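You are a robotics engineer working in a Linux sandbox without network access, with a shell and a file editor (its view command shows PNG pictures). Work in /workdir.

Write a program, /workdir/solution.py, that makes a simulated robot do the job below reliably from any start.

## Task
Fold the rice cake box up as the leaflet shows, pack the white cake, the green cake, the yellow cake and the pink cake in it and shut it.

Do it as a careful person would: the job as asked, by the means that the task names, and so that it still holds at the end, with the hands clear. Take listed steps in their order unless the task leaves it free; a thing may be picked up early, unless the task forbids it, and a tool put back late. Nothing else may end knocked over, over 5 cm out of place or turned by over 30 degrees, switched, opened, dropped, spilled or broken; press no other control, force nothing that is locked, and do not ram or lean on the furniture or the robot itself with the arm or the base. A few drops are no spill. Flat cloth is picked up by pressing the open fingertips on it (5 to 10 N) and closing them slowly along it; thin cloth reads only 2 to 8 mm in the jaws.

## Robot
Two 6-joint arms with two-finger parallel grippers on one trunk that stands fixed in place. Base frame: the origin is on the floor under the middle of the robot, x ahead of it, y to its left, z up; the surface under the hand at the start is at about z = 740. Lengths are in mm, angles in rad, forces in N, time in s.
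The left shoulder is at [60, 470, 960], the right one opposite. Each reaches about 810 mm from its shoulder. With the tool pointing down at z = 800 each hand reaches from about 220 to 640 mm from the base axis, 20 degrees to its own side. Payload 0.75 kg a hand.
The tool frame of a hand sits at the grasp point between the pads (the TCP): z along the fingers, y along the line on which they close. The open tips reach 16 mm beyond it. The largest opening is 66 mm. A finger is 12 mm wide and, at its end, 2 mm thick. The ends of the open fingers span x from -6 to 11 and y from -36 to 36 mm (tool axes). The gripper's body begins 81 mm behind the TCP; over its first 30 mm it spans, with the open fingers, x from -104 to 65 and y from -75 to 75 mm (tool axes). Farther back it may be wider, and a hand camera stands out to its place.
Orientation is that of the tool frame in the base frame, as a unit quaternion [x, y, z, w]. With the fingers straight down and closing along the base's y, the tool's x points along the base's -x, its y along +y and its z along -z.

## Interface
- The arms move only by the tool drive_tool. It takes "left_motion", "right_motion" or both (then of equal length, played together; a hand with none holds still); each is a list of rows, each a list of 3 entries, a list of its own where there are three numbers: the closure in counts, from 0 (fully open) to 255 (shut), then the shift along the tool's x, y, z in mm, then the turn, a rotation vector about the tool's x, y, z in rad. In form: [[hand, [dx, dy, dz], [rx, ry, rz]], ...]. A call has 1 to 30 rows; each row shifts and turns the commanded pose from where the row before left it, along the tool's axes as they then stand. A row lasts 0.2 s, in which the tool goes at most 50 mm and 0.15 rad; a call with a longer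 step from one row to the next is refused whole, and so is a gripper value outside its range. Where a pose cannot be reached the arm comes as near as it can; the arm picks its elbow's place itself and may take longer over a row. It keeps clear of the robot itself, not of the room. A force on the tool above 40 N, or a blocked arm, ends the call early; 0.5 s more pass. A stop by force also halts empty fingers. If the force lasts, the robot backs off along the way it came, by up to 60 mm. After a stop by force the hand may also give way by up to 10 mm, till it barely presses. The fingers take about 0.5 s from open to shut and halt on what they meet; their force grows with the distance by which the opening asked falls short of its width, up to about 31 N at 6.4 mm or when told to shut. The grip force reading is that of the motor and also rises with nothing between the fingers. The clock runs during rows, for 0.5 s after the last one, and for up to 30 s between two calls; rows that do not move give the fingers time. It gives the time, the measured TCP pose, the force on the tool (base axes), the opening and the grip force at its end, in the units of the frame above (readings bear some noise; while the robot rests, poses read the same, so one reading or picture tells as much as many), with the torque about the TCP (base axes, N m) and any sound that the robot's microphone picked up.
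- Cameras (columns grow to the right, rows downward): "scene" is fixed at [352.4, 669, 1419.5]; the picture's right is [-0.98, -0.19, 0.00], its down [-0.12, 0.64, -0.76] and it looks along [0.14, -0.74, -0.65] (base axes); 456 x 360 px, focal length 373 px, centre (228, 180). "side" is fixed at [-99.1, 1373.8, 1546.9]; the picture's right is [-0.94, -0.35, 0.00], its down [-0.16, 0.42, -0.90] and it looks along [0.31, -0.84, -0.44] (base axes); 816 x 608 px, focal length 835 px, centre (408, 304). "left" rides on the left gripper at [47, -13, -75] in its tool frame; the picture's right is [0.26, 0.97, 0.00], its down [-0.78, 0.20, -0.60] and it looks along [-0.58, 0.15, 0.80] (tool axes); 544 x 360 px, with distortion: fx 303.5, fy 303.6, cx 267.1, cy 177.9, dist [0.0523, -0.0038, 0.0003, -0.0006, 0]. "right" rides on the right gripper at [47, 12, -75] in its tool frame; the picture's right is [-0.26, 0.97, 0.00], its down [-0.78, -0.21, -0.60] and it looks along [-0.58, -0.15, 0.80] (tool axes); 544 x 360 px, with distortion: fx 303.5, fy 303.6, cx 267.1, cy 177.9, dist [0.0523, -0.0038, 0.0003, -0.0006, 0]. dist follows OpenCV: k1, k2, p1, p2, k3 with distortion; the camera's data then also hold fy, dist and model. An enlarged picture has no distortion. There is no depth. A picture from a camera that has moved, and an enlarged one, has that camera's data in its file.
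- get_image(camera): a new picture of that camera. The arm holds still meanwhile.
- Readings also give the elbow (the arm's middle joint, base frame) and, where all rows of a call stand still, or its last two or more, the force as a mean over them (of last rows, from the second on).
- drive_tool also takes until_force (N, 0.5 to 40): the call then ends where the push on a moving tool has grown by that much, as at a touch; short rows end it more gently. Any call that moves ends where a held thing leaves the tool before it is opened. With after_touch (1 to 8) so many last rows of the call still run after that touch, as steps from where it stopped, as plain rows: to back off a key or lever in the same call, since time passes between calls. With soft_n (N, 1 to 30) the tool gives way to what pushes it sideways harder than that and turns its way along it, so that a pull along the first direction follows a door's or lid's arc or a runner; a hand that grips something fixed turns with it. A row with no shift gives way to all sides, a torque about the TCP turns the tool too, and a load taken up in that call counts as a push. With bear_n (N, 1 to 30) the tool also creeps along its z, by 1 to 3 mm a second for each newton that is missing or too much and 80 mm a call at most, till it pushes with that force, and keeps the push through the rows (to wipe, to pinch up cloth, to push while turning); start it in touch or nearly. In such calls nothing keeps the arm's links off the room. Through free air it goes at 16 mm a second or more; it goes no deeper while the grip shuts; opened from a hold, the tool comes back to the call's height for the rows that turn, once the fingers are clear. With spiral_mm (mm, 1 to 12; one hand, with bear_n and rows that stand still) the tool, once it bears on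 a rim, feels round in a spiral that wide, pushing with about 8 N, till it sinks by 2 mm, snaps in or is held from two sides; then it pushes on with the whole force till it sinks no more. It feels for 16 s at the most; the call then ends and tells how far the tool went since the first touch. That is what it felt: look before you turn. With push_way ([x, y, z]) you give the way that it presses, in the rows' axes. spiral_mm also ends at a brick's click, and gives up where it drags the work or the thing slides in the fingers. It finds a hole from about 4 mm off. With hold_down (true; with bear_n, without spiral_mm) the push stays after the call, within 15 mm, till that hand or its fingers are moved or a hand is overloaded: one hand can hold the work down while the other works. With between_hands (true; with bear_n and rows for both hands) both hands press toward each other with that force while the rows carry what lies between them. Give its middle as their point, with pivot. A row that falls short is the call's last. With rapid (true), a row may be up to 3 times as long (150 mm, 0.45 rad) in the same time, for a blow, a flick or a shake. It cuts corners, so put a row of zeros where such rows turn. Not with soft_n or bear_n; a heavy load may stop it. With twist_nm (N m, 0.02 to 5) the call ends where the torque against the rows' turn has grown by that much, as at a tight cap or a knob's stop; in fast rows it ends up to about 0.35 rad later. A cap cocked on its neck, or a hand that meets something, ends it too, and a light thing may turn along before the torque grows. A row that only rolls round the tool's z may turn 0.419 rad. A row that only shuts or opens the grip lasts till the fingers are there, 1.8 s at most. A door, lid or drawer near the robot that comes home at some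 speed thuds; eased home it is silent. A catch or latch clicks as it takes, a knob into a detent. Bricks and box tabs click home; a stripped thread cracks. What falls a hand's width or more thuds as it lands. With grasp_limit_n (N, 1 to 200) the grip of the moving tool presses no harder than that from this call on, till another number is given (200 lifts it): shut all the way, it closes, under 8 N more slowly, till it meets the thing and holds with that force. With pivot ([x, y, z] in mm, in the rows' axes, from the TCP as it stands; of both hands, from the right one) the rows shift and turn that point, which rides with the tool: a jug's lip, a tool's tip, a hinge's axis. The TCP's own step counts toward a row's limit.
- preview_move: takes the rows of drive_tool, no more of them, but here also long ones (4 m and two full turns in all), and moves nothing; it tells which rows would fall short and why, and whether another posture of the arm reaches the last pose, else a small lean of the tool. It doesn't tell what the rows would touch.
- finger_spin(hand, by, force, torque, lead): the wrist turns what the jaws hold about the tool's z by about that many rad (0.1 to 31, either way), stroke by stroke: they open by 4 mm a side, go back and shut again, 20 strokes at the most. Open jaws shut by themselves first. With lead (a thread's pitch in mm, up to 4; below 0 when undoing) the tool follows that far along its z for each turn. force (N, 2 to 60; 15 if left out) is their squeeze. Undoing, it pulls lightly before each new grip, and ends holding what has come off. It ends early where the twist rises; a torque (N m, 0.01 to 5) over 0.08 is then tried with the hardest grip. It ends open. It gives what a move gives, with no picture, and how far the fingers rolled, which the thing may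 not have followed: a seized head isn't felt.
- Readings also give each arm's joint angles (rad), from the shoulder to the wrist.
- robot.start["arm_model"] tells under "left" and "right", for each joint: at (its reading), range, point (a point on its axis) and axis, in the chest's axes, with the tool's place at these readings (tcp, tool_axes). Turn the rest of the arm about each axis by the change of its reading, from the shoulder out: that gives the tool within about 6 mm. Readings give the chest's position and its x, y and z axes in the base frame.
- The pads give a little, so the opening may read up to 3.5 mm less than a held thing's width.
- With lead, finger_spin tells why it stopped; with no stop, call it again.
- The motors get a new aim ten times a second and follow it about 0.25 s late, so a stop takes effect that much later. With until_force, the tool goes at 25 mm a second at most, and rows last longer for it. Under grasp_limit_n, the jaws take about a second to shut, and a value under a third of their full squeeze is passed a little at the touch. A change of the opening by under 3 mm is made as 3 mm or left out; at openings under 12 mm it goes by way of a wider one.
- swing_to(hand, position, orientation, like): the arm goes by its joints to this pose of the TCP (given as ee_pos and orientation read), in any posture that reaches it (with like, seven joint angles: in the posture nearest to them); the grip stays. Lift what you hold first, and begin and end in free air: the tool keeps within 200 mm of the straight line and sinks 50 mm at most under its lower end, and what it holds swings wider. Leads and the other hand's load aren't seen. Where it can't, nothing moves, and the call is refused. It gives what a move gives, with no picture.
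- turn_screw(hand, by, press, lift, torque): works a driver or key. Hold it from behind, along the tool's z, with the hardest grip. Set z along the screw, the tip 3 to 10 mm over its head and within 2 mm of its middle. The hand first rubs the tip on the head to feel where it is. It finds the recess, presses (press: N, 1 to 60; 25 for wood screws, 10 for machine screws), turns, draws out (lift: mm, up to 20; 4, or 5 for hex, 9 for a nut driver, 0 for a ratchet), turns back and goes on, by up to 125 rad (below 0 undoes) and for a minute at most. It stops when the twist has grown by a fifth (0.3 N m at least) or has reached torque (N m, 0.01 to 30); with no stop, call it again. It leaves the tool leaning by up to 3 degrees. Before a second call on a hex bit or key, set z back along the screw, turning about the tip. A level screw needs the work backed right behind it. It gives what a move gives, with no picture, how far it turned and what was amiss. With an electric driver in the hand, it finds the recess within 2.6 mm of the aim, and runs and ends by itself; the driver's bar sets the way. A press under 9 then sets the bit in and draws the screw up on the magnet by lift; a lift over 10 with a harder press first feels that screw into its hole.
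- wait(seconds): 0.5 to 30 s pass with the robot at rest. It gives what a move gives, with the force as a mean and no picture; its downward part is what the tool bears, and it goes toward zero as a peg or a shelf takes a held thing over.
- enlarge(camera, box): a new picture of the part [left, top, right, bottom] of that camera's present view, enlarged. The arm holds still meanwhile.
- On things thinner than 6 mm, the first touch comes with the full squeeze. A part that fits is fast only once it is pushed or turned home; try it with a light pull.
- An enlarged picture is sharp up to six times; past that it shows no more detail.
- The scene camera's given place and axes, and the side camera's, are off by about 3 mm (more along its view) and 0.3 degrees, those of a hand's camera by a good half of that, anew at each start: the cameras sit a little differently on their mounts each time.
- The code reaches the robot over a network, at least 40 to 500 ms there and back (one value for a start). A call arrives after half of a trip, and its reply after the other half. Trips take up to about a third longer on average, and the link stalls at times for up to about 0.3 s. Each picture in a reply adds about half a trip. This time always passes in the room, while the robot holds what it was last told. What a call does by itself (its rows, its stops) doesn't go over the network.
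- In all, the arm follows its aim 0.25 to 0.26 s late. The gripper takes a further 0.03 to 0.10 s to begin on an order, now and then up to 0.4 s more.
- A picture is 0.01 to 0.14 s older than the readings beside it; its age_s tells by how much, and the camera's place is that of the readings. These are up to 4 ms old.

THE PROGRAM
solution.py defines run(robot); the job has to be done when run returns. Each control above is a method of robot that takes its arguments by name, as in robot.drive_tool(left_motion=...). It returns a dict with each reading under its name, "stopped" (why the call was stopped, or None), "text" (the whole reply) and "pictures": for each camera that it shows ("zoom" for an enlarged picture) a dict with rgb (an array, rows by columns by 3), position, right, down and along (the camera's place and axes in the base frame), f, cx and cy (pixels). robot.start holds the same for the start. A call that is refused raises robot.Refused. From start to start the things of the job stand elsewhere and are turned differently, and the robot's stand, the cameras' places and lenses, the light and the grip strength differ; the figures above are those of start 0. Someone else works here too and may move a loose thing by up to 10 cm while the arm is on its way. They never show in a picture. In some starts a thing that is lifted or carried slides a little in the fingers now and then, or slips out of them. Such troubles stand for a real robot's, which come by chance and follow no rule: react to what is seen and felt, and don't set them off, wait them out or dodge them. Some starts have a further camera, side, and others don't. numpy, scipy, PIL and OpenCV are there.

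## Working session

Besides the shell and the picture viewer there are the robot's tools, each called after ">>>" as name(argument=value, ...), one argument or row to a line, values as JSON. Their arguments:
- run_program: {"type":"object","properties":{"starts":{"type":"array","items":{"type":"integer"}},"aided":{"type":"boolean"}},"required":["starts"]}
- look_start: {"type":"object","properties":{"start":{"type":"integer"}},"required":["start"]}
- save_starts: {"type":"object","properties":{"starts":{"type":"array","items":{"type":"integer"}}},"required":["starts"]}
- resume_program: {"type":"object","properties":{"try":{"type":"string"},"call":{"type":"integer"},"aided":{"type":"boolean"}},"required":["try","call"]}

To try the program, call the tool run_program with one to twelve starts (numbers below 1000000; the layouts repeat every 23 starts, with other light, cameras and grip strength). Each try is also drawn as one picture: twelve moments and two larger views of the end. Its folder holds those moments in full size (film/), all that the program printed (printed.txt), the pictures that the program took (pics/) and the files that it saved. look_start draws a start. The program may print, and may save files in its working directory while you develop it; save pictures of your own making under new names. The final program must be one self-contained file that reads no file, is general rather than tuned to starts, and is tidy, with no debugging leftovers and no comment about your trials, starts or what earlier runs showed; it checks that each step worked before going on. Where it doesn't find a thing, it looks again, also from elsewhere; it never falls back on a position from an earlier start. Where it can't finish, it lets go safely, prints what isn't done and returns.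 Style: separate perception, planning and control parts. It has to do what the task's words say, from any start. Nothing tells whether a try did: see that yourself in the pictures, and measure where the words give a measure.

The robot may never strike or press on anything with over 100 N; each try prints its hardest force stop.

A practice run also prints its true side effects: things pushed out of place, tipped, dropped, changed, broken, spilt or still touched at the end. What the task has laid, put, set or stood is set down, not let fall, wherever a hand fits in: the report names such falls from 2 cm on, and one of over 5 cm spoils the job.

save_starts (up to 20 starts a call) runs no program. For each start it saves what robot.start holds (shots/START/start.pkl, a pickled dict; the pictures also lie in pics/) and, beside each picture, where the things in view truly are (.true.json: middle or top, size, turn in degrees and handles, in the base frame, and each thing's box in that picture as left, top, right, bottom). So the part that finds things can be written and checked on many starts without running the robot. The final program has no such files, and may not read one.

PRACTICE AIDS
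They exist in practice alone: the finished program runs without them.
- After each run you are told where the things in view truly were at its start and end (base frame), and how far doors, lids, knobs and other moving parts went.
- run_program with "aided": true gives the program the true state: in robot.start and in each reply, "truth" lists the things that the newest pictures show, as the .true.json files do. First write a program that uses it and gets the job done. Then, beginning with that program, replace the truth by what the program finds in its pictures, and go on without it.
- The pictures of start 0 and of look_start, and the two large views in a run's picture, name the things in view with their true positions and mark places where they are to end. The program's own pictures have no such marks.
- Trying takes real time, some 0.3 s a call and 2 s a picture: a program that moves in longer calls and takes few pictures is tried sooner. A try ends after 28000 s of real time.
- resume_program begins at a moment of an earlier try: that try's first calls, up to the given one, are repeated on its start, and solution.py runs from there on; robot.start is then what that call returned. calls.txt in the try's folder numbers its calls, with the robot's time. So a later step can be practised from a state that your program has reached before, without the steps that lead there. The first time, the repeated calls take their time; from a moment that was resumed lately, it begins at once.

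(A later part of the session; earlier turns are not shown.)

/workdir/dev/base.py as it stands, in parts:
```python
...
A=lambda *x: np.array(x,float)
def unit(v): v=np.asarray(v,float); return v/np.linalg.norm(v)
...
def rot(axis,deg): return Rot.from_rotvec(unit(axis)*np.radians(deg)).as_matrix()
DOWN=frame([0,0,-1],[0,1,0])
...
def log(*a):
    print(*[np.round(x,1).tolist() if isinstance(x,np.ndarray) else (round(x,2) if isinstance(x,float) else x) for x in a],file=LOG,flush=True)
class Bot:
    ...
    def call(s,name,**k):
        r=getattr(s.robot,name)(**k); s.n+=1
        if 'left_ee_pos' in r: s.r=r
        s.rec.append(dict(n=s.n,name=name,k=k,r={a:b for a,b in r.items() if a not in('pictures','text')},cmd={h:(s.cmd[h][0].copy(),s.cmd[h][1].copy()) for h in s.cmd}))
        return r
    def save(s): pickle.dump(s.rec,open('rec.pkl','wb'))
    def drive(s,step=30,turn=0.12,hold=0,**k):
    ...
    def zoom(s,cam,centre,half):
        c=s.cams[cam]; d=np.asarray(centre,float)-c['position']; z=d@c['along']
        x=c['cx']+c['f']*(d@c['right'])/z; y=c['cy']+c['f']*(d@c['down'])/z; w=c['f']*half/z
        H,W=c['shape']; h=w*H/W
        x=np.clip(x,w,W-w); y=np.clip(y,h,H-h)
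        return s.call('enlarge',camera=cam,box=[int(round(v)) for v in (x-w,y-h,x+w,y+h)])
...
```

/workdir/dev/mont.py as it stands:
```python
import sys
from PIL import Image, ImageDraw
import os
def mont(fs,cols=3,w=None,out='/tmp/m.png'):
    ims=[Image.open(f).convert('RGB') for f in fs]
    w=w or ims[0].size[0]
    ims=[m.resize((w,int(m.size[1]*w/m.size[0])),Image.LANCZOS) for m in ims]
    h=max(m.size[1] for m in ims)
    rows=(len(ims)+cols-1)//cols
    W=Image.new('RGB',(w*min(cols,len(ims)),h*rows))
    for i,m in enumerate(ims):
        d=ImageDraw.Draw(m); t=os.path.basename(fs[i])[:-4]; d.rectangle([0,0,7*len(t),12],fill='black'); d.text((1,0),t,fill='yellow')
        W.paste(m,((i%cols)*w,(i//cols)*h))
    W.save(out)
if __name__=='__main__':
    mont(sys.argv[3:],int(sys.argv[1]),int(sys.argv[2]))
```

View /tmp/m.png

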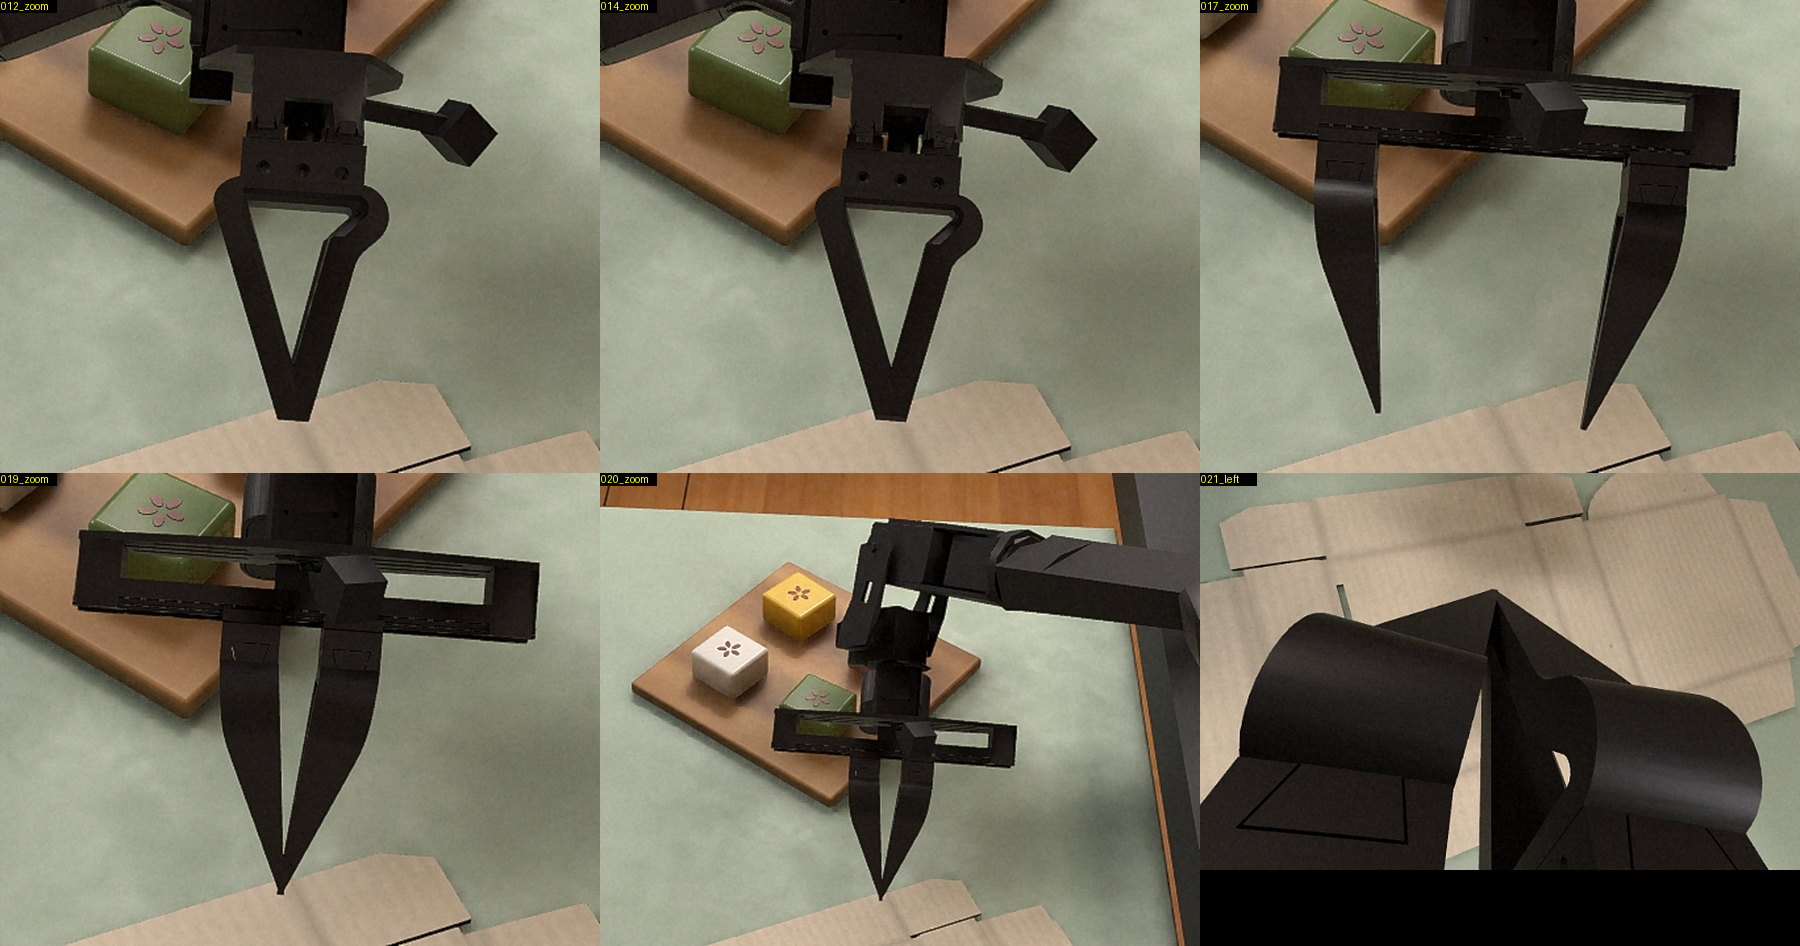

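```bash
cd /workdir
cat > /tmp/rect.py <<'E'
import json,glob,numpy as np,cv2
c=np.array([405,295,743.]);a=np.radians(25);u=np.array([np.cos(a),np.sin(a),0]);v=np.array([-np.sin(a),np.cos(a),0])
S=3.3
U,V=np.meshgrid(np.arange(-200,340,1/S),np.arange(150,-150,-1/S))
P=c+U[...,None]*u+V[...,None]*v
out=np.zeros(U.shape+(3,));best=np.full(U.shape,-1.)
for f in sorted(glob.glob('runs/006_start10/pics/00[2-9]_zoom.png')):
    j=json.load(open(f[:-4]+'.json'));im=cv2.imread(f)
    d=P-j['position'];z=d@j['along'];x=j['cx']+j['f']*(d@j['right'])/z-.5;y=j['cy']+j['f']*(d@j['down'])/z-.5
    w=np.minimum(np.minimum(x,455-x),np.minimum(y,359-y))
    r=cv2.remap(im,x.astype('f4'),y.astype('f4'),cv2.INTER_CUBIC)
    m=w>best;out[m]=r[m];best[m]=w[m]
out=out.astype('u1').copy()
np.save('/tmp/rect.npy',out)
for x in range(-200,340,20):
    X=int((x+200)*S);cv2.line(out,(X,0),(X,8),(0,0,255));cv2.putText(out,str(x),(X-12,20),0,.4,(0,0,255))
    for y in range(-140,150,20): cv2.circle(out,(X,int((150-y)*S)),1,(255,0,0),-1)
for y in range(-140,150,20): cv2.putText(out,str(y),(0,int((150-y)*S)+4),0,.4,(0,0,255))
cv2.imwrite('/tmp/m.png',out)
E
python3 /tmp/rect.py
```

```text
(no output)
```

View /tmp/m.png

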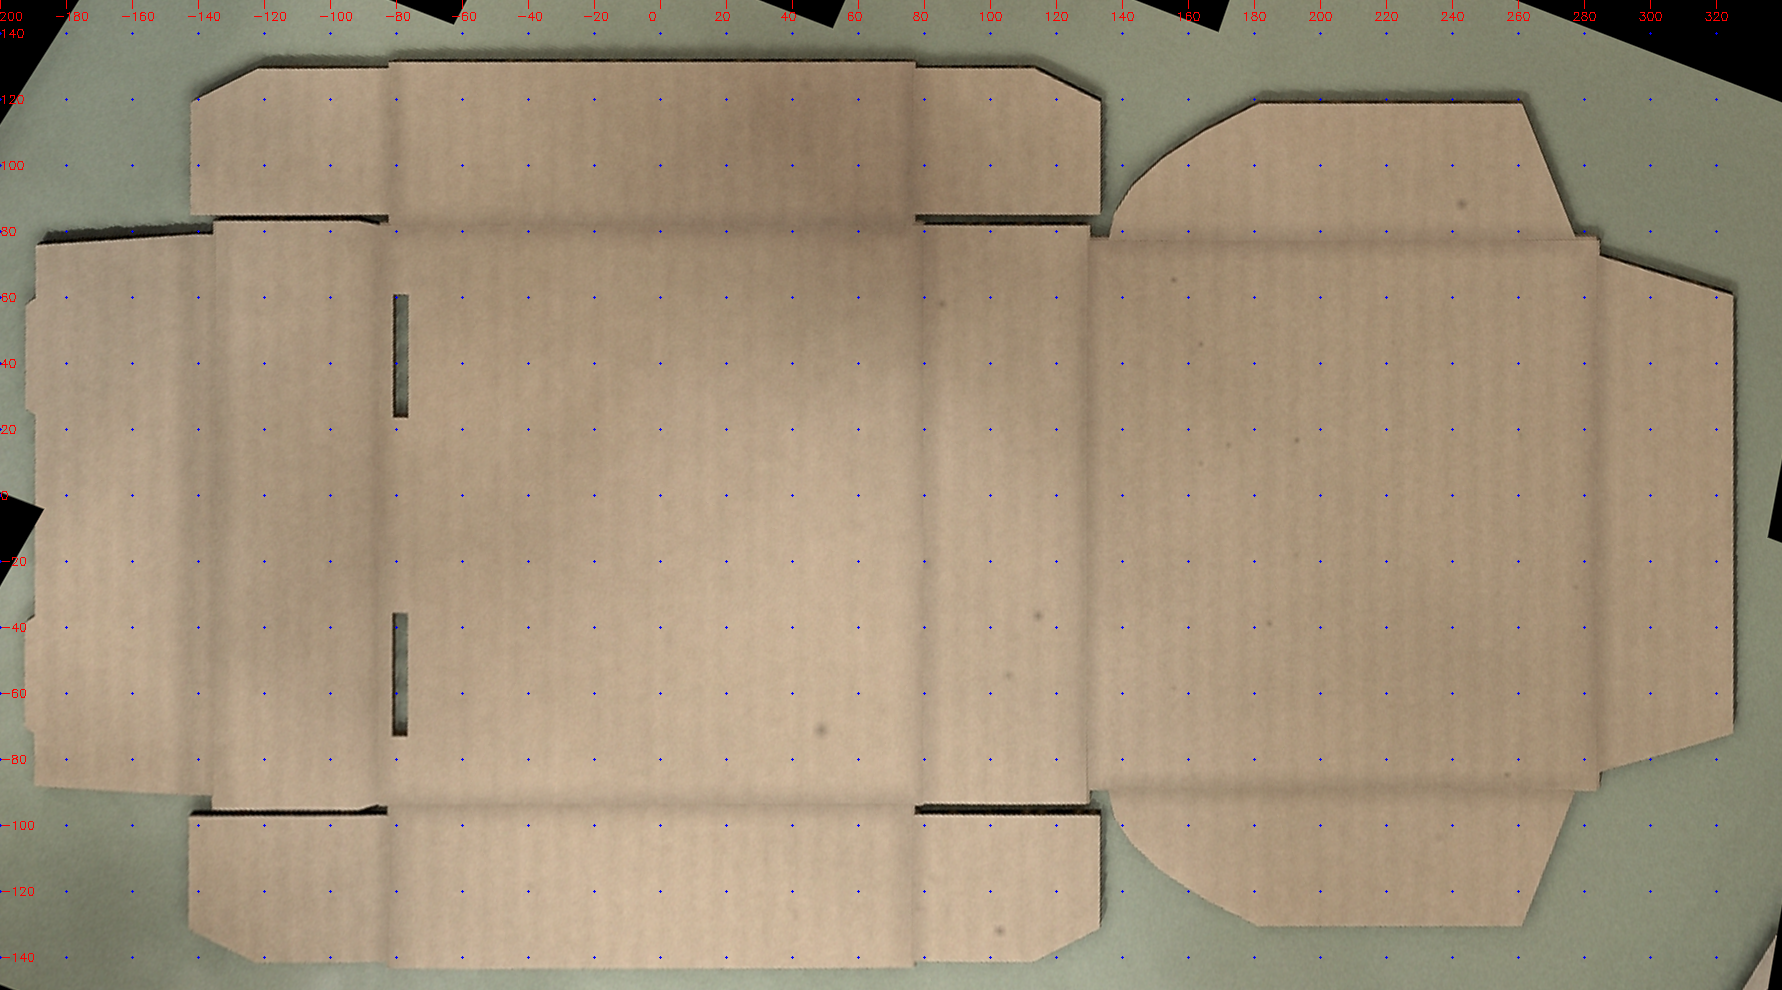

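```bash
cd /workdir; cat > dev/boxm.py <<'E'
import numpy as np, cv2
from scipy.spatial.transform import Rotation as Rot
CARD=3.0
def _mirror(half): return half+[(u,-v) for u,v in half[::-1]]
def _panels():
    P={}
    def add(name,parent,pivot,axis,poly,inner):
        P[name]=dict(parent=parent,pivot=np.array([*pivot,CARD/2]),axis=np.array([*axis,0.]),poly=np.array(poly,float),inner=set(inner))
    add('base',None,(0,0),(1,0),[(-81.8,86.5),(81.5,86.5),(81.5,-86.5),(-81.8,-86.5)],[0,1,2,3])
    add('front','base',(-81.8,0),(0,1),_mirror([(-130.8,88),(-81.8,88)]),[1,3])
    add('top','front',(-130.8,0),(0,1),_mirror([(-137.9,84.5),(-130.8,84.5)]),[1,3])
    add('inner','top',(-137.9,0),(0,1),_mirror([(-184.5,29.5),(-187.5,31.5),(-187.5,64),(-184.5,66),(-184.5,81.5),(-137.9,84.5)]),[5])
    add('back','base',(81.5,0),(0,-1),_mirror([(81.5,87),(130.7,87)]),[1,3])
    add('lid','back',(130.7,0),(0,-1),_mirror([(130.7,82.4),(283.5,82.4)]),[0,1,2,3])
    add('flap','lid',(283.5,0),(0,-1),_mirror([(283.5,77.2),(324.3,66)]),[3])
    for s,n in((1,'L'),(-1,'R')):
        m=lambda pts:[(u,s*v) for u,v in pts]
        add('side'+n,'base',(0,s*86.5),(s,0),m([(-78.2,86.5),(-78.2,135.8),(78.2,135.8),(78.2,86.5)]),[0,2,3])
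        add('fear'+n,'side'+n,(-78.2,0),(0,1),m([(-78.2,89.7),(-138.2,89.7),(-138.2,123.8),(-118,134),(-78.2,134)]),[4])
        add('bear'+n,'side'+n,(78.2,0),(0,-1),m([(78.2,89.7),(134.5,89.7),(134.5,124),(114.7,134),(78.2,134)]),[4])
        add('wing'+n,'lid',(0,s*82),(s,0),m([(137.3,82),(139,90),(144,98.5),(153,106.5),(166,115),(182,123.6),(260.5,123.6),(276.5,82)]),[7])
    return P
PANELS=_panels(); NAMES=list(PANELS); JOINTS=NAMES[1:]
TRUTH={'front':'front wall','top':'wall top','inner':'inner wall','back':'back wall','lid':'lid','flap':'lid flap','sideL':'left side','sideR':'right side','fearL':'left front ear','fearR':'right front ear','bearL':'left back ear','bearR':'right back ear','wingL':'left lid wing','wingR':'right lid wing'}
def rotv(v): return cv2.Rodrigues(np.asarray(v,float))[0]
def pose4(R,p):
    T=np.eye(4);T[:3,:3]=R;T[:3,3]=p;return T
def box_T(x,y,deg,z=740.): return pose4(rotv([0,0,np.radians(deg)]),[x,y,z])
def tf(T,p): return np.asarray(p,float)@T[:3,:3].T+T[:3,3]
def panel_poses(T,ang):
    out={'base':T}
    for n in JOINTS:
        p=PANELS[n];R=rotv(p['axis']*np.radians(ang.get(n,0.)))
        out[n]=out[p['parent']]@pose4(R,p['pivot']-R@p['pivot'])
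    return out
def chain(n):
    c=[]
    while n!='base': c.append(n);n=PANELS[n]['parent']
    return c
def inside(poly,q):
    a=poly;b=np.roll(poly,-1,0);x=q[:,0:1];y=q[:,1:2]
    dy=b[:,1]-a[:,1];dy=np.where(np.abs(dy)<1e-9,1e-9,dy)
    return (((a[:,1]>y)!=(b[:,1]>y))&(x<a[:,0]+(y-a[:,1])*(b[:,0]-a[:,0])/dy)).sum(1)%2==1
def _samples(step=5.):
    S=[]
    for k,n in enumerate(NAMES):
        poly=PANELS[n]['poly'];area=np.sum(poly[:,0]*np.roll(poly[:,1],-1)-poly[:,1]*np.roll(poly[:,0],-1))
        for i in range(len(poly)):
            if i in PANELS[n]['inner']: continue
            a,b=poly[i],poly[(i+1)%len(poly)];L=np.linalg.norm(b-a)
            if L<6: continue
            t=(b-a)/L;o=np.sign(area)*np.array([t[1],-t[0]]);m=max(1,int(L/step))
            for j in range(m): S.append([k,*(a+t*(1.5+(L-3)*(j+.5)/m)),*t,*o])
    return np.array(S)
SAMPLES=_samples()
class Cam:
    def __init__(s,pic):
        s.rgb=pic['rgb'];s.f=pic['f'];s.fy=pic.get('fy',pic['f']);s.cx=pic['cx'];s.cy=pic['cy'];s.dist=np.array(pic.get('dist',[0]*5),float)
        R=np.column_stack([pic['right'],pic['down'],pic['along']]);u,_,vt=np.linalg.svd(R)
        s.T=pose4(u@vt,pic['position']);s.T0=s.T.copy()
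    def project(s,P,T=None):
        T=s.T if T is None else T
        q=(np.asarray(P,float)-T[:3,3])@T[:3,:3];z=np.maximum(q[...,2],1e-3);x=q[...,0]/z;y=q[...,1]/z
        r2=np.minimum(x*x+y*y,4);k1,k2,p1,p2,k3=s.dist;g=1+k1*r2+k2*r2*r2
        return np.stack([s.cx-.5+s.f*(x*g+2*p1*x*y+p2*(r2+2*x*x)),s.cy-.5+s.fy*(y*g+p1*(r2+2*y*y)+2*p2*x*y)],-1),q[...,2]
def hits(poses,eye,P,own):
    """ray parameter (1 = at P) of every panel hit, inf where missed"""
    out=np.full((len(P),len(NAMES)),np.inf)
    for k,n in enumerate(NAMES):
        Ti=np.linalg.inv(poses[n]);e=tf(Ti,eye);q=tf(Ti,P);d=q-e
        t=(CARD/2-e[2])/np.where(np.abs(d[:,2])<1e-9,1e-9,d[:,2])
        ok=(t>0)&inside(PANELS[n]['poly'],e[:2]+t[:,None]*d[:,:2])&(own!=k)
        out[ok,k]=t[ok]
    return out
def outline(cam,poses):
    """silhouette samples: panel index, local point, world point, tangent, outward, on-table flag"""
    eye=cam.T[:3,3];k=SAMPLES[:,0].astype(int);Ts=np.array([poses[n] for n in NAMES])[k];R=Ts[:,:3,:3]
    loc=np.c_[SAMPLES[:,1:3],np.full(len(k),CARD/2)];P=np.einsum('nij,nj->ni',R,loc)+Ts[:,:3,3]
    t=np.einsum('nij,nj->ni',R[:,:,:2],SAMPLES[:,3:5]);o=np.einsum('nij,nj->ni',R[:,:,:2],SAMPLES[:,5:7]);nz=R[:,:,2]
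    view=eye-P;dist=np.linalg.norm(view,axis=1);view/=dist[:,None]
    up=np.sign(np.sum(view*nz,1));face=np.sum(view*o,1)>0
    dz=np.where(face,-up,up)*CARD/2;loc[:,2]+=dz;P=P+nz*dz[:,None]
    out=np.cross(t,view);out/=np.linalg.norm(out,axis=1)[:,None]+1e-9;out*=np.sign(np.sum(out*o,1))[:,None]
    H=hits(poses,eye,P+out*2.5,k);H0=hits(poses,eye,P-out*1.0,k)
    vis=(H.min(1)>1-2/dist)&(H0.min(1)>1-4/dist)
    table=~np.isfinite(H.min(1))&~np.isfinite(hits(poses,eye,P+out*6,k).min(1))
    gapb=(H.min(1)-1)*dist
    return dict(k=k,loc=loc,P=P,t=t,out=out,vis=vis,table=table,behind=gapb)
def draw(cam,poses,scale=1,img=None,col=(255,0,255)):
    im=cv2.resize(cam.rgb,None,fx=scale,fy=scale,interpolation=cv2.INTER_CUBIC) if img is None else img
    o=outline(cam,poses);px,z=cam.project(o['P'])
    for p,v,tb,zz in zip(px,o['vis'],o['table'],z):
        if v and zz>10 and np.abs(p).max()<3000: cv2.circle(im,(int((p[0]+.5)*scale),int((p[1]+.5)*scale)),1,col if tb else (0,0,255),-1)
    return im
def truth_state(things):
    T={t['name']:t for t in things};b=T['rice cake box']
    ang={n:T['rice cake box '+t]['now'] for n,t in TRUTH.items() if 'rice cake box '+t in T}
    return b['centre'],b['yaw']+90,b['tilt'],ang
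def features(rgb):
    f=cv2.GaussianBlur(rgb.astype('f4'),(0,0),.7)+12
    L=np.log(f);return np.dstack([L[...,0]-L[...,1],np.log(f.mean(2))]).astype('f4')
def fit_flat(cam,T,ang={},ranges=(40,24,12,6,4,3)):
    """camera pose from the card-on-table outline"""
    poses=panel_poses(T,ang);F=features(cam.rgb);Hh,W=F.shape[:2]
    for rg in ranges:
        o=outline(cam,poses);px,z=cam.project(o['P']);n=cam.project(o['P']+o['out'])[0]-px;tt=cam.project(o['P']+o['t'])[0]-px
        tt/=np.linalg.norm(tt,axis=1)[:,None]+1e-9;nn=np.c_[-tt[:,1],tt[:,0]];nn*=np.sign(np.sum(nn*n,1))[:,None]
        ok=o['vis']&o['table']&(z>30)&(px[:,0]>4)&(px[:,0]<W-5)&(px[:,1]>4)&(px[:,1]<Hh-5)
        P,px,nn,tt=o['P'][ok],px[ok],nn[ok],tt[ok]
        if len(P)<10: return None
        w=3 if rg>6 else 2
        s=np.arange(-rg-w,rg+w+.1,1.);prof=0
        for a in(-2,0,2):
            g=(px+tt*a)[:,None]+nn[:,None]*s[None,:,None]
            prof=prof+cv2.remap(F,g[...,0].astype('f4'),g[...,1].astype('f4'),cv2.INTER_LINEAR,borderMode=cv2.BORDER_REPLICATE)/3
        c=np.cumsum(np.pad(prof,((0,0),(1,0),(0,0))),1);m=len(s)
        i=np.arange(w,m-w);a=(c[:,i]-c[:,i-w])/w;b=(c[:,i+w+1]-c[:,i+1])/w
        sc=(a-b)[...,0];sc=np.where((a[...,1]>3.9)&(b[...,1]>3.9),sc,0)
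        sc2=sc*(1-.3*np.abs(s[i])/rg);j=sc2.argmax(1);r=np.arange(len(j));best=sc[r,j]
        j0=np.clip(j,1,len(i)-2);den=sc[r,j0-1]-2*sc[r,j0]+sc[r,j0+1];sub=np.clip(.5*(sc[r,j0-1]-sc[r,j0+1])/np.where(den<-1e-6,den,-1e9),-1,1)
        d=s[i][j]+sub;good=best>.05
        P,tgt,nn=P[good],(px+nn*d[:,None])[good],nn[good]
        if len(P)<10: return None
        for it in range(6):
            res=np.sum((cam.project(P)[0]-tgt)*nn,1);J=np.zeros((len(P),6))
            for a in range(6):
                e=np.zeros(6);e[a]=1e-3 if a>2 else .1
                J[:,a]=(np.sum((cam.project(P,cam.T@pose4(rotv(e[3:]),e[:3]))[0]-tgt)*nn,1)-res)/e[a]
            sg=max(.6,rg/4*(.8**it));wt=1/(1+(res/sg)**2)/sg**2
            D=np.linalg.inv(cam.T0)@cam.T;x0=np.r_[D[:3,3],cv2.Rodrigues(D[:3,:3])[0].ravel()];pw=1/np.array([12,12,12,.08,.08,.08])**2
            Hs=(J.T*wt)@J+np.diag(pw);e=-np.linalg.solve(Hs,(J.T*wt)@res+pw*x0);cam.T=cam.T@pose4(rotv(e[3:]),e[:3])
    return dict(n=len(P),inl=int((np.abs(res)<1.2).sum()),rms=float(np.median(np.abs(res))),cov=np.linalg.inv(Hs))
E
cat > solution.py <<'E'
import sys; sys.path.insert(0,'/workdir/dev')
from base import *
def run(robot):
    b=Bot(robot); rng=np.random.default_rng(1); data=[]
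    c=A(330,90,743)
    sh={'left':A(60,470,960),'right':A(60,-470,960)}
    park={'left':A(330,400,1000),'right':A(330,-400,1000)}
    for h,o in(('left','right'),('right','left')):
        b.drive(**{o:[(park[o],DOWN)]},step=45)
        for i in range(22):
            p=A(rng.uniform(300,430),rng.uniform(60,220) if h=='left' else rng.uniform(-40,60),rng.uniform(810,900))
            rad=unit((p-sh[h])*A(1,1,0)); tan=np.cross([0,0,1],rad)
            R=rot(tan,-rng.uniform(-10,40))@rot(rad,rng.uniform(-25,25))@rot([0,0,1],rng.uniform(-110,60) if h=='left' else rng.uniform(-60,110))@DOWN
            b.drive(**{h:[(p,R)]},step=45,turn=.145)
            r=b.call('get_image',camera=h)
            data.append(dict(h=h,pic=r['pictures'][h],r=b.rec[-1]['r'],last={k:v for k,v in b.r.items() if k!='pictures'},cmd=b.cmd[h]))
        b.drive(**{h:[(b.cmd[h][0]+A(0,0,100),DOWN),(park[h],DOWN)]},step=45)
    pickle.dump(dict(data=data,model=robot.start['arm_model'],start={k:v for k,v in robot.start.items() if k!='pictures'}),open('cal.pkl','wb'))
    b.save()
E
```

```text
(no output)
```

>>> run_program(
  starts=[14],
  aided=true,
)

```text
start 14: the program ran to its end; ended at 112 s after 92 calls; force stops 0; side effects: none; picture: runs/007_start14/film.png
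truly, at the start (base frame, mm): rice cake box middle [295.0, 65.0, 741.0], turned -58.0 degrees; white cake middle [402.0, -223.0, 767.0], turned -157.0 degrees; rice cake box inside top [297.0, 66.0, 743.0], turned -58.0 degrees; green cake middle [315.0, -263.0, 767.0], turned -149.0 degrees; yellow cake middle [442.0, -310.0, 767.0], turned -161.0 degrees; pink cake middle [355.0, -351.0, 767.0], turned -153.0 degrees; rice cake box right side middle [354.0, -30.0, 741.0], turned to 0.0 degrees (shut 90.0, open 0.0); rice cake box right front ear middle [262.0, -86.0, 741.0], turned to -0.0 degrees (shut 90.0, open 0.0); rice cake box front wall middle [205.0, 9.0, 741.0], turned to -0.0 degrees (shut 90.0, open 0.0); rice cake box wall top middle [181.0, -6.0, 741.0], turned to -0.0 degrees (shut 90.0, open 0.0); cake board middle [379.0, -287.0, 746.0], turned -155.0 degrees; rice cake box inner wall middle [158.0, -20.0, 741.0], turned to -0.0 degrees (shut 90.0, open 0.0); rice cake box right back ear middle [444.0, 26.0, 741.0], turned to 0.0 degrees (shut 90.0, open 0.0); rice cake box back wall middle [386.0, 121.0, 741.0], turned to -0.0 degrees (shut 90.0, open 0.0); rice cake box left side middle [237.0, 160.0, 741.0], turned to 0.0 degrees (shut 90.0, open 0.0); rice cake box left back ear middle [327.0, 215.0, 741.0], turned to 0.0 degrees (shut 90.0, open 0.0)
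truly, at the end (base frame, mm): rice cake box middle [296.0, 46.0, 742.0], turned -57.0 degrees; white cake middle [402.0, -223.0, 767.0], turned -157.0 degrees; rice cake box inside top [298.0, 47.0, 743.0], turned -57.0 degrees; green cake middle [315.0, -263.0, 767.0], turned -149.0 degrees; yellow cake middle [442.0, -310.0, 767.0], turned -161.0 degrees; pink cake middle [355.0, -351.0, 767.0], turned -153.0 degrees; rice cake box left back ear middle [325.0, 196.0, 742.0], turned to -0.0 degrees (shut 90.0, open 0.0); rice cake box left side middle [236.0, 139.0, 742.0], turned to 0.0 degrees (shut 90.0, open 0.0); rice cake box left lid wing middle [419.0, 244.0, 741.0], turned to 0.0 degrees (shut 90.0, open 0.0); cake board middle [379.0, -287.0, 746.0], turned -155.0 degrees; rice cake box back wall middle [386.0, 103.0, 742.0], turned to -0.0 degrees (shut 90.0, open 0.0); rice cake box lid middle [471.0, 158.0, 741.0], turned to 0.0 degrees (shut 90.0, open 0.0); blue shorts middle [520.0, 542.0, 777.0], its own corners (two of the hem, then the upper outer ends) [[509.0, 496.0, 745.0], [639.0, 505.0, 745.0], [638.0, 609.0, 750.0], [490.0, 635.0, 746.0]], the middle of its top edge [595.0, 562.0, 745.0], 18% lying open; washing basket middle [540.0, 548.0, 780.0], turned 0.0 degrees; rice cake box lid flap middle [552.0, 210.0, 741.0], turned to 0.0 degrees (shut 90.0, open 0.0); rice cake box front wall middle [207.0, -12.0, 742.0], turned to 0.0 degrees (shut 90.0, open 0.0)
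truly, parts that move: rice cake box right side turns from 90 (shut) to 0 (open) degrees: 0 at the start, 0 to 0 on the way, -0 at the end; rice cake box right front ear turns from 90 (shut) to 0 (open) degrees: -0 at the start, -0 to -0 on the way, 0 at the end; rice cake box front wall turns from 90 (shut) to 0 (open) degrees: -0 at the start, -0 to -0 on the way, 0 at the end; rice cake box wall top turns from 90 (shut) to 0 (open) degrees: -0 at the start, -0 to -0 on the way, -0 at the end; rice cake box inner wall turns from 90 (shut) to 0 (open) degrees: -0 at the start, -0 to -0 on the way, -0 at the end; rice cake box right back ear turns from 90 (shut) to 0 (open) degrees: 0 at the start, 0 to 0 on the way, -0 at the end; rice cake box back wall turns from 90 (shut) to 0 (open) degrees: -0 at the start, -0 to -0 on the way, -0 at the end; rice cake box left side turns from 90 (shut) to 0 (open) degrees: 0 at the start, 0 to 0 on the way, 0 at the end
```

```bash
cd /workdir; cat > dev/cal1.py <<'E'
import sys,pickle; sys.path.insert(0,'/workdir/dev')
from boxm import *
np.set_printoptions(precision=1,suppress=True,linewidth=200)
def true_T(things):
    A_=[];B_=[]
    C={'rice cake box':(0,0),'rice cake box back wall':(106.1,0),'rice cake box front wall':(-106.3,0),'rice cake box left side':(0,111.2),'rice cake box right side':(0,-111.2),'rice cake box lid':(207.1,0),'rice cake box lid flap':(304,0),'rice cake box wall top':(-134.4,0)}
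    PV={'rice cake box back wall':(81.5,0),'rice cake box front wall':(-81.8,0),'rice cake box left side':(0,86.5),'rice cake box right side':(0,-86.5),'rice cake box lid':(130.7,0),'rice cake box lid flap':(283.5,0)}
    for t in things:
        if t['name'] in C: A_.append(C[t['name']]);B_.append(t['centre'][:2])
        if t['name'] in PV: A_.append(PV[t['name']]);B_.append(t['pivot'][:2])
    return np.array(A_),np.array(B_)
def solve(A_,B_):
    a=A_-A_.mean(0);b=B_-B_.mean(0);th=np.arctan2((a[:,0]*b[:,1]-a[:,1]*b[:,0]).sum(),(a*b).sum())
    T=box_T(0,0,np.degrees(th));T[:2,3]=B_.mean(0)-T[:2,:2]@A_.mean(0);return T
if __name__=='__main__':
    run=sys.argv[1]
    D=pickle.load(open(run+'/cal.pkl','rb'));ims=[]
    groups={}
    for d in D['data']:
        th=d['r'].get('truth',[]); th=th['things'] if isinstance(th,dict) else th
        b=[t for t in th if t['name']=='rice cake box'];d['key']=(tuple(b[0]['centre'][:2]),b[0]['yaw']) if b else None
        if b: groups.setdefault(d['key'],[]).append(true_T(th))
    TT={k:solve(np.vstack([g[0] for g in v]),np.vstack([g[1] for g in v])) for k,v in groups.items()}
    key=None
    for i,d in enumerate(D['data']):
        key=d['key'] or key;T=TT[key];cam=Cam(d['pic']);res=fit_flat(cam,T)
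        h=d['h'];r=d['last'];Tt=pose4(Rot.from_quat(r[h+'_orientation']).as_matrix(),r[h+'_ee_pos'])
        E=cam.T@np.linalg.inv(cam.T0);Tn=E@Tt
        d['true']=Tn;d['read']=Tt;d['fit']=res
        if res: print(i,h[0],key,'n',res['n'],res['inl'],round(res['rms'],2),'dp',Tn[:3,3]-Tt[:3,3],'dr',np.degrees(cv2.Rodrigues(E[:3,:3])[0].ravel()),'sd',np.sqrt(np.diag(res['cov']))[:3],'q',np.round(np.degrees(r[h+'_joint angles']))[[0,1,3,4,5,6]].astype(int))
        ims.append(draw(cam,panel_poses(T,{})))
    for d in D['data']: d['pic']={k:v for k,v in d['pic'].items() if k!='rgb'}
    pickle.dump(D,open(run+'/cal2.pkl','wb'))
    sel=ims[::4][:12]
    while len(sel)<12: sel.append(sel[0]*0)
    cv2.imwrite('/tmp/m.png',cv2.resize(np.vstack([np.hstack(sel[i:i+4]) for i in(0,4,8)]),None,fx=.75,fy=.75,interpolation=cv2.INTER_AREA)[...,::-1])
E
python3 dev/cal1.py runs/007_start14
```

```text
0 l ((295.0, 65.0), -58.0) n 68 68 0.1 dp [-3.7 -3.9 -1. ] dr [ 1.2 -2.  -2.9] sd [4.  1.3 2. ] q [ 41  12 130  57   8 -49]
1 l ((295.0, 65.0), -58.0) n 66 66 0.06 dp [-3.4 -5.6 -0.7] dr [ 0.9 -2.2 -2.9] sd [4.  1.2 1.9] q [ 41  12 130  44   9 -36]
2 l ((295.0, 65.0), -58.0) n 68 68 0.09 dp [-3.9 -4.2 -1.1] dr [ 1.2 -2.1 -2.8] sd [4.  1.3 2. ] q [ 41  12 130  54   9 -47]
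3 l ((295.0, 65.0), -58.0) n 97 97 0.14 dp [ -3.7 -10.5   2. ] dr [-0.5 -2.8 -2.2] sd [1.  0.8 0.3] q [ 59  17 106 -25  40 144]
4 l ((295.0, 65.0), -58.0) n 75 72 0.1 dp [-4.9 -4.8 -2.8] dr [ 1.7 -3.1 -1.7] sd [1.6 0.5 0.3] q [ 34  14 111  17  31  83]
5 l ((295.0, 65.0), -58.0) n 102 102 0.12 dp [-12.1 -15.6   0.1] dr [-0.2 -1.2 -3.7] sd [0.6 0.8 0.2] q [ 56  17 115 -71  22 175]
6 l ((295.0, 65.0), -58.0) n 89 89 0.13 dp [ 0.4 -9.5  1.7] dr [-0.1 -3.1 -2.1] sd [1.1 0.6 0.8] q [ 57  19 107 -19  51 116]
7 l ((295.0, 65.0), -58.0) n 68 68 0.12 dp [-2.8 -9.9  3.5] dr [-0.2 -2.3 -2.7] sd [2.3 1.6 1.1] q [ 51  14 108 -23  32  97]
8 l ((295.0, 65.0), -58.0) n 106 105 0.14 dp [-6.3 -8.8  0.4] dr [-0.5 -1.8 -2.9] sd [0.8 0.3 0.2] q [ 46   4 134   3   3  73]
9 l ((295.0, 65.0), -58.0) n 106 106 0.12 dp [-6.3 -8.9  0.5] dr [-0.4 -2.  -3.1] sd [0.7 0.3 0.2] q [ 46   4 134   3   2  72]
10 l ((295.0, 65.0), -58.0) n 79 79 0.1 dp [-5.  -2.9 -3.4] dr [ 2.1 -2.4 -2. ] sd [0.8 0.5 0.3] q [ 42   9 129  56  11 -18]
11 l ((295.0, 65.0), -58.0) n 124 120 0.11 dp [-23.2 -10.3  -8.4] dr [ 0.7  2.3 -4.7] sd [0.5 0.4 0.6] q [ 30  25 158 148  73 -97]
12 l ((295.0, 65.0), -58.0) n 64 63 0.11 dp [-9.1  3.4 -9.3] dr [ 2.8 -0.4 -1.5] sd [1.7 3.8 0.6] q [ 19  32 111  49  56  65]
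13 l ((295.0, 65.0), -58.0) n 79 74 0.18 dp [-17.6   7.4   2.8] dr [ 4.2 -0.2 -2.2] sd [0.7 0.3 2.1] q [ 19  22 132  59  40 -67]
14 l ((295.0, 65.0), -58.0) n 80 79 0.09 dp [-12.3  -2.1 -14.1] dr [ 3.7 -0.7 -2. ] sd [1.2 1.  0.8] q [ 16  31 109  64  61 -45]
15 l ((295.0, 65.0), -58.0) n 53 52 0.12 dp [-14.   -0.  -16.6] dr [ 3.2 -0.8 -2.8] sd [3.  0.6 1.7] q [ 18  37 108  68  67 -31]
16 l ((295.0, 65.0), -58.0) n 130 129 0.12 dp [-16.2  -2.7  -8. ] dr [ 2.3  0.5 -3.4] sd [0.3 0.3 0.4] q [ 45  10 149 149  24 -86]
17 l ((295.0, 65.0), -58.0) n 94 90 0.15 dp [-13.3  -0.6  -8. ] dr [ 3.3  0.  -2.7] sd [0.4 0.4 0.9] q [ 14  23 131  74  43 -83]
18 l ((296.0, 46.0), -57.0) n 27 27 0.17 dp [-15.5   1.2 -12.7] dr [ 1.   0.5 -2.1] sd [2.7 6.  1.8] q [ 15  42 106  71  64  20]
19 l ((296.0, 46.0), -57.0) n 62 60 0.13 dp [-9.4 -1.7 -7.4] dr [ 3.1 -1.  -2.1] sd [0.7 0.2 0.4] q [ 28  25 119  68  33 -16]
20 l ((296.0, 46.0), -57.0) n 83 83 0.14 dp [-14.6  -2.  -11.6] dr [ 2.6  0.3 -3.4] sd [0.5 0.4 2. ] q [ 15  22 142  89  45 -72]
21 l ((296.0, 46.0), -57.0) n 48 48 0.15 dp [-15.2  -0.2 -13.7] dr [ 3.2 -0.4 -2.8] sd [1.2 1.2 0.8] q [ 30  22 129  90  48 -17]
22 r ((296.0, 46.0), -57.0) n 93 93 0.13 dp [-0.8 -0.6 -8.1] dr [-3.6 -3.3  5.5] sd [1.5 1.1 0.2] q [ 52  42  66   7  46 -49]
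23 r ((296.0, 46.0), -57.0) n 39 39 0.09 dp [ 2.3 -1.4 -0.9] dr [-4.3 -2.   5.2] sd [1.6 3.3 2.5] q [ 61  47  66 -20  56 109]
24 r ((296.0, 46.0), -57.0) n 52 52 0.13 dp [-2.4 -0.4 -3.7] dr [-3.9 -3.3  5.4] sd [2.9 1.4 2.8] q [58 41 78  2 34 92]
25 r ((296.0, 46.0), -57.0) n 83 83 0.07 dp [ 0.2  1.8 -1.2] dr [-5.  -2.5  5.4] sd [0.4 0.8 0.8] q [ 59  42  79 -40  37  29]
26 r ((296.0, 46.0), -57.0) n 124 124 0.11 dp [-2.  -0.8 -5.3] dr [-4.  -3.4  6.1] sd [0.5 0.4 0.3] q [ 63  32  99 -23  20 -21]
27 r ((296.0, 46.0), -57.0) n 110 110 0.19 dp [ 2.3 -2.  -4.9] dr [-3.4 -2.   5.2] sd [0.4 0.4 0.2] q [ 59  54  43  -6  78 -40]
28 r ((296.0, 46.0), -57.0) n 96 96 0.12 dp [ 2.4 -2.3 -7.3] dr [-2.7 -2.8  5.1] sd [0.7 0.3 0.3] q [61 52 45  7 76 54]
29 r ((296.0, 46.0), -57.0) n 41 41 0.1 dp [-2.2 -4.2 -7.8] dr [-2.1 -3.1  5.7] sd [1.1 1.8 2.6] q [50 47 71 30 56 43]
30 r ((296.0, 46.0), -57.0) n 73 73 0.13 dp [-1.7  2.6  2.2] dr [-5.2 -2.5  4.7] sd [1.3 1.3 1.7] q [ 64  40  85 -54  37 120]
31 r ((296.0, 46.0), -57.0) n 108 108 0.14 dp [-0.6 -1.3 -7.2] dr [-3.  -2.9  5.6] sd [0.6 0.4 0.6] q [ 45  39  68  20  56 -13]
32 r ((296.0, 46.0), -57.0) n 88 88 0.08 dp [ 0.1 -1.2 -2.2] dr [-3.7 -2.1  5.3] sd [1.7 0.8 2.4] q [63 48 64 -8 57 46]
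33 r ((296.0, 46.0), -57.0) n 136 136 0.12 dp [ 0.7 -3.8 -7.5] dr [-2.1 -2.6  6. ] sd [0.4 0.3 0.3] q [55 36 79 17 59  3]
34 r ((296.0, 46.0), -57.0) n 67 67 0.11 dp [ -3.9  -4.2 -14.7] dr [-5.3 -0.6  3.7] sd [2.4 3.7 2. ] q [51 67 17 14 93 65]
35 r ((296.0, 46.0), -57.0) n 105 103 0.11 dp [-0.9 -2.1 -6.9] dr [-3.2 -3.6  6. ] sd [0.7 0.3 0.3] q [64 35 85  4 32 14]
36 r ((296.0, 46.0), -57.0) n 141 141 0.11 dp [ 1.6 -0.1 -3.3] dr [-4.2 -2.6  5.8] sd [0.4 0.5 0.3] q [ 68  27  95 -28  45 -14]
37 r ((296.0, 46.0), -57.0) n 54 54 0.1 dp [-3.2  0.3 -0.6] dr [-4.3 -3.3  5.4] sd [2.4 1.5 4.5] q [ 66  33  94 -28  29 124]
38 r ((296.0, 46.0), -57.0) n 94 94 0.11 dp [-0.9 -2.7 -5.3] dr [-3.3 -2.7  6.3] sd [1.2 0.6 0.3] q [ 62  31  97  -5  36 -39]
39 r ((296.0, 46.0), -57.0) n 64 64 0.13 dp [-3.4  0.4 -5.5] dr [-3.3 -3.4  4.9] sd [1.9 1.5 1.9] q [47 44 68 38 48 71]
40 r ((296.0, 46.0), -57.0) n 64 64 0.09 dp [ 0.8 -1.4 -2.6] dr [-3.9 -2.8  5.9] sd [2.1 2.7 4.6] q [ 66  35  93 -23  35  98]
41 r ((296.0, 46.0), -57.0) n 35 35 0.08 dp [ 7.3 -2.5 -1.1] dr [-1.8 -1.1  5.6] sd [10.7  9.7 10.2] q [55 26 95 11 38 98]
42 r ((296.0, 46.0), -57.0) n 43 43 0.11 dp [ 3.7 -0.6  1. ] dr [-4.2 -1.8  4.9] sd [1.9 2.5 3.4] q [ 68  49  63 -28  64 125]
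43 r ((296.0, 46.0), -57.0) n 63 61 0.09 dp [ 0.2 -1.6 -3.7] dr [-3.7 -3.5  5.7] sd [1.9 1.4 4.1] q [ 64  29 101 -34  20 149]
```

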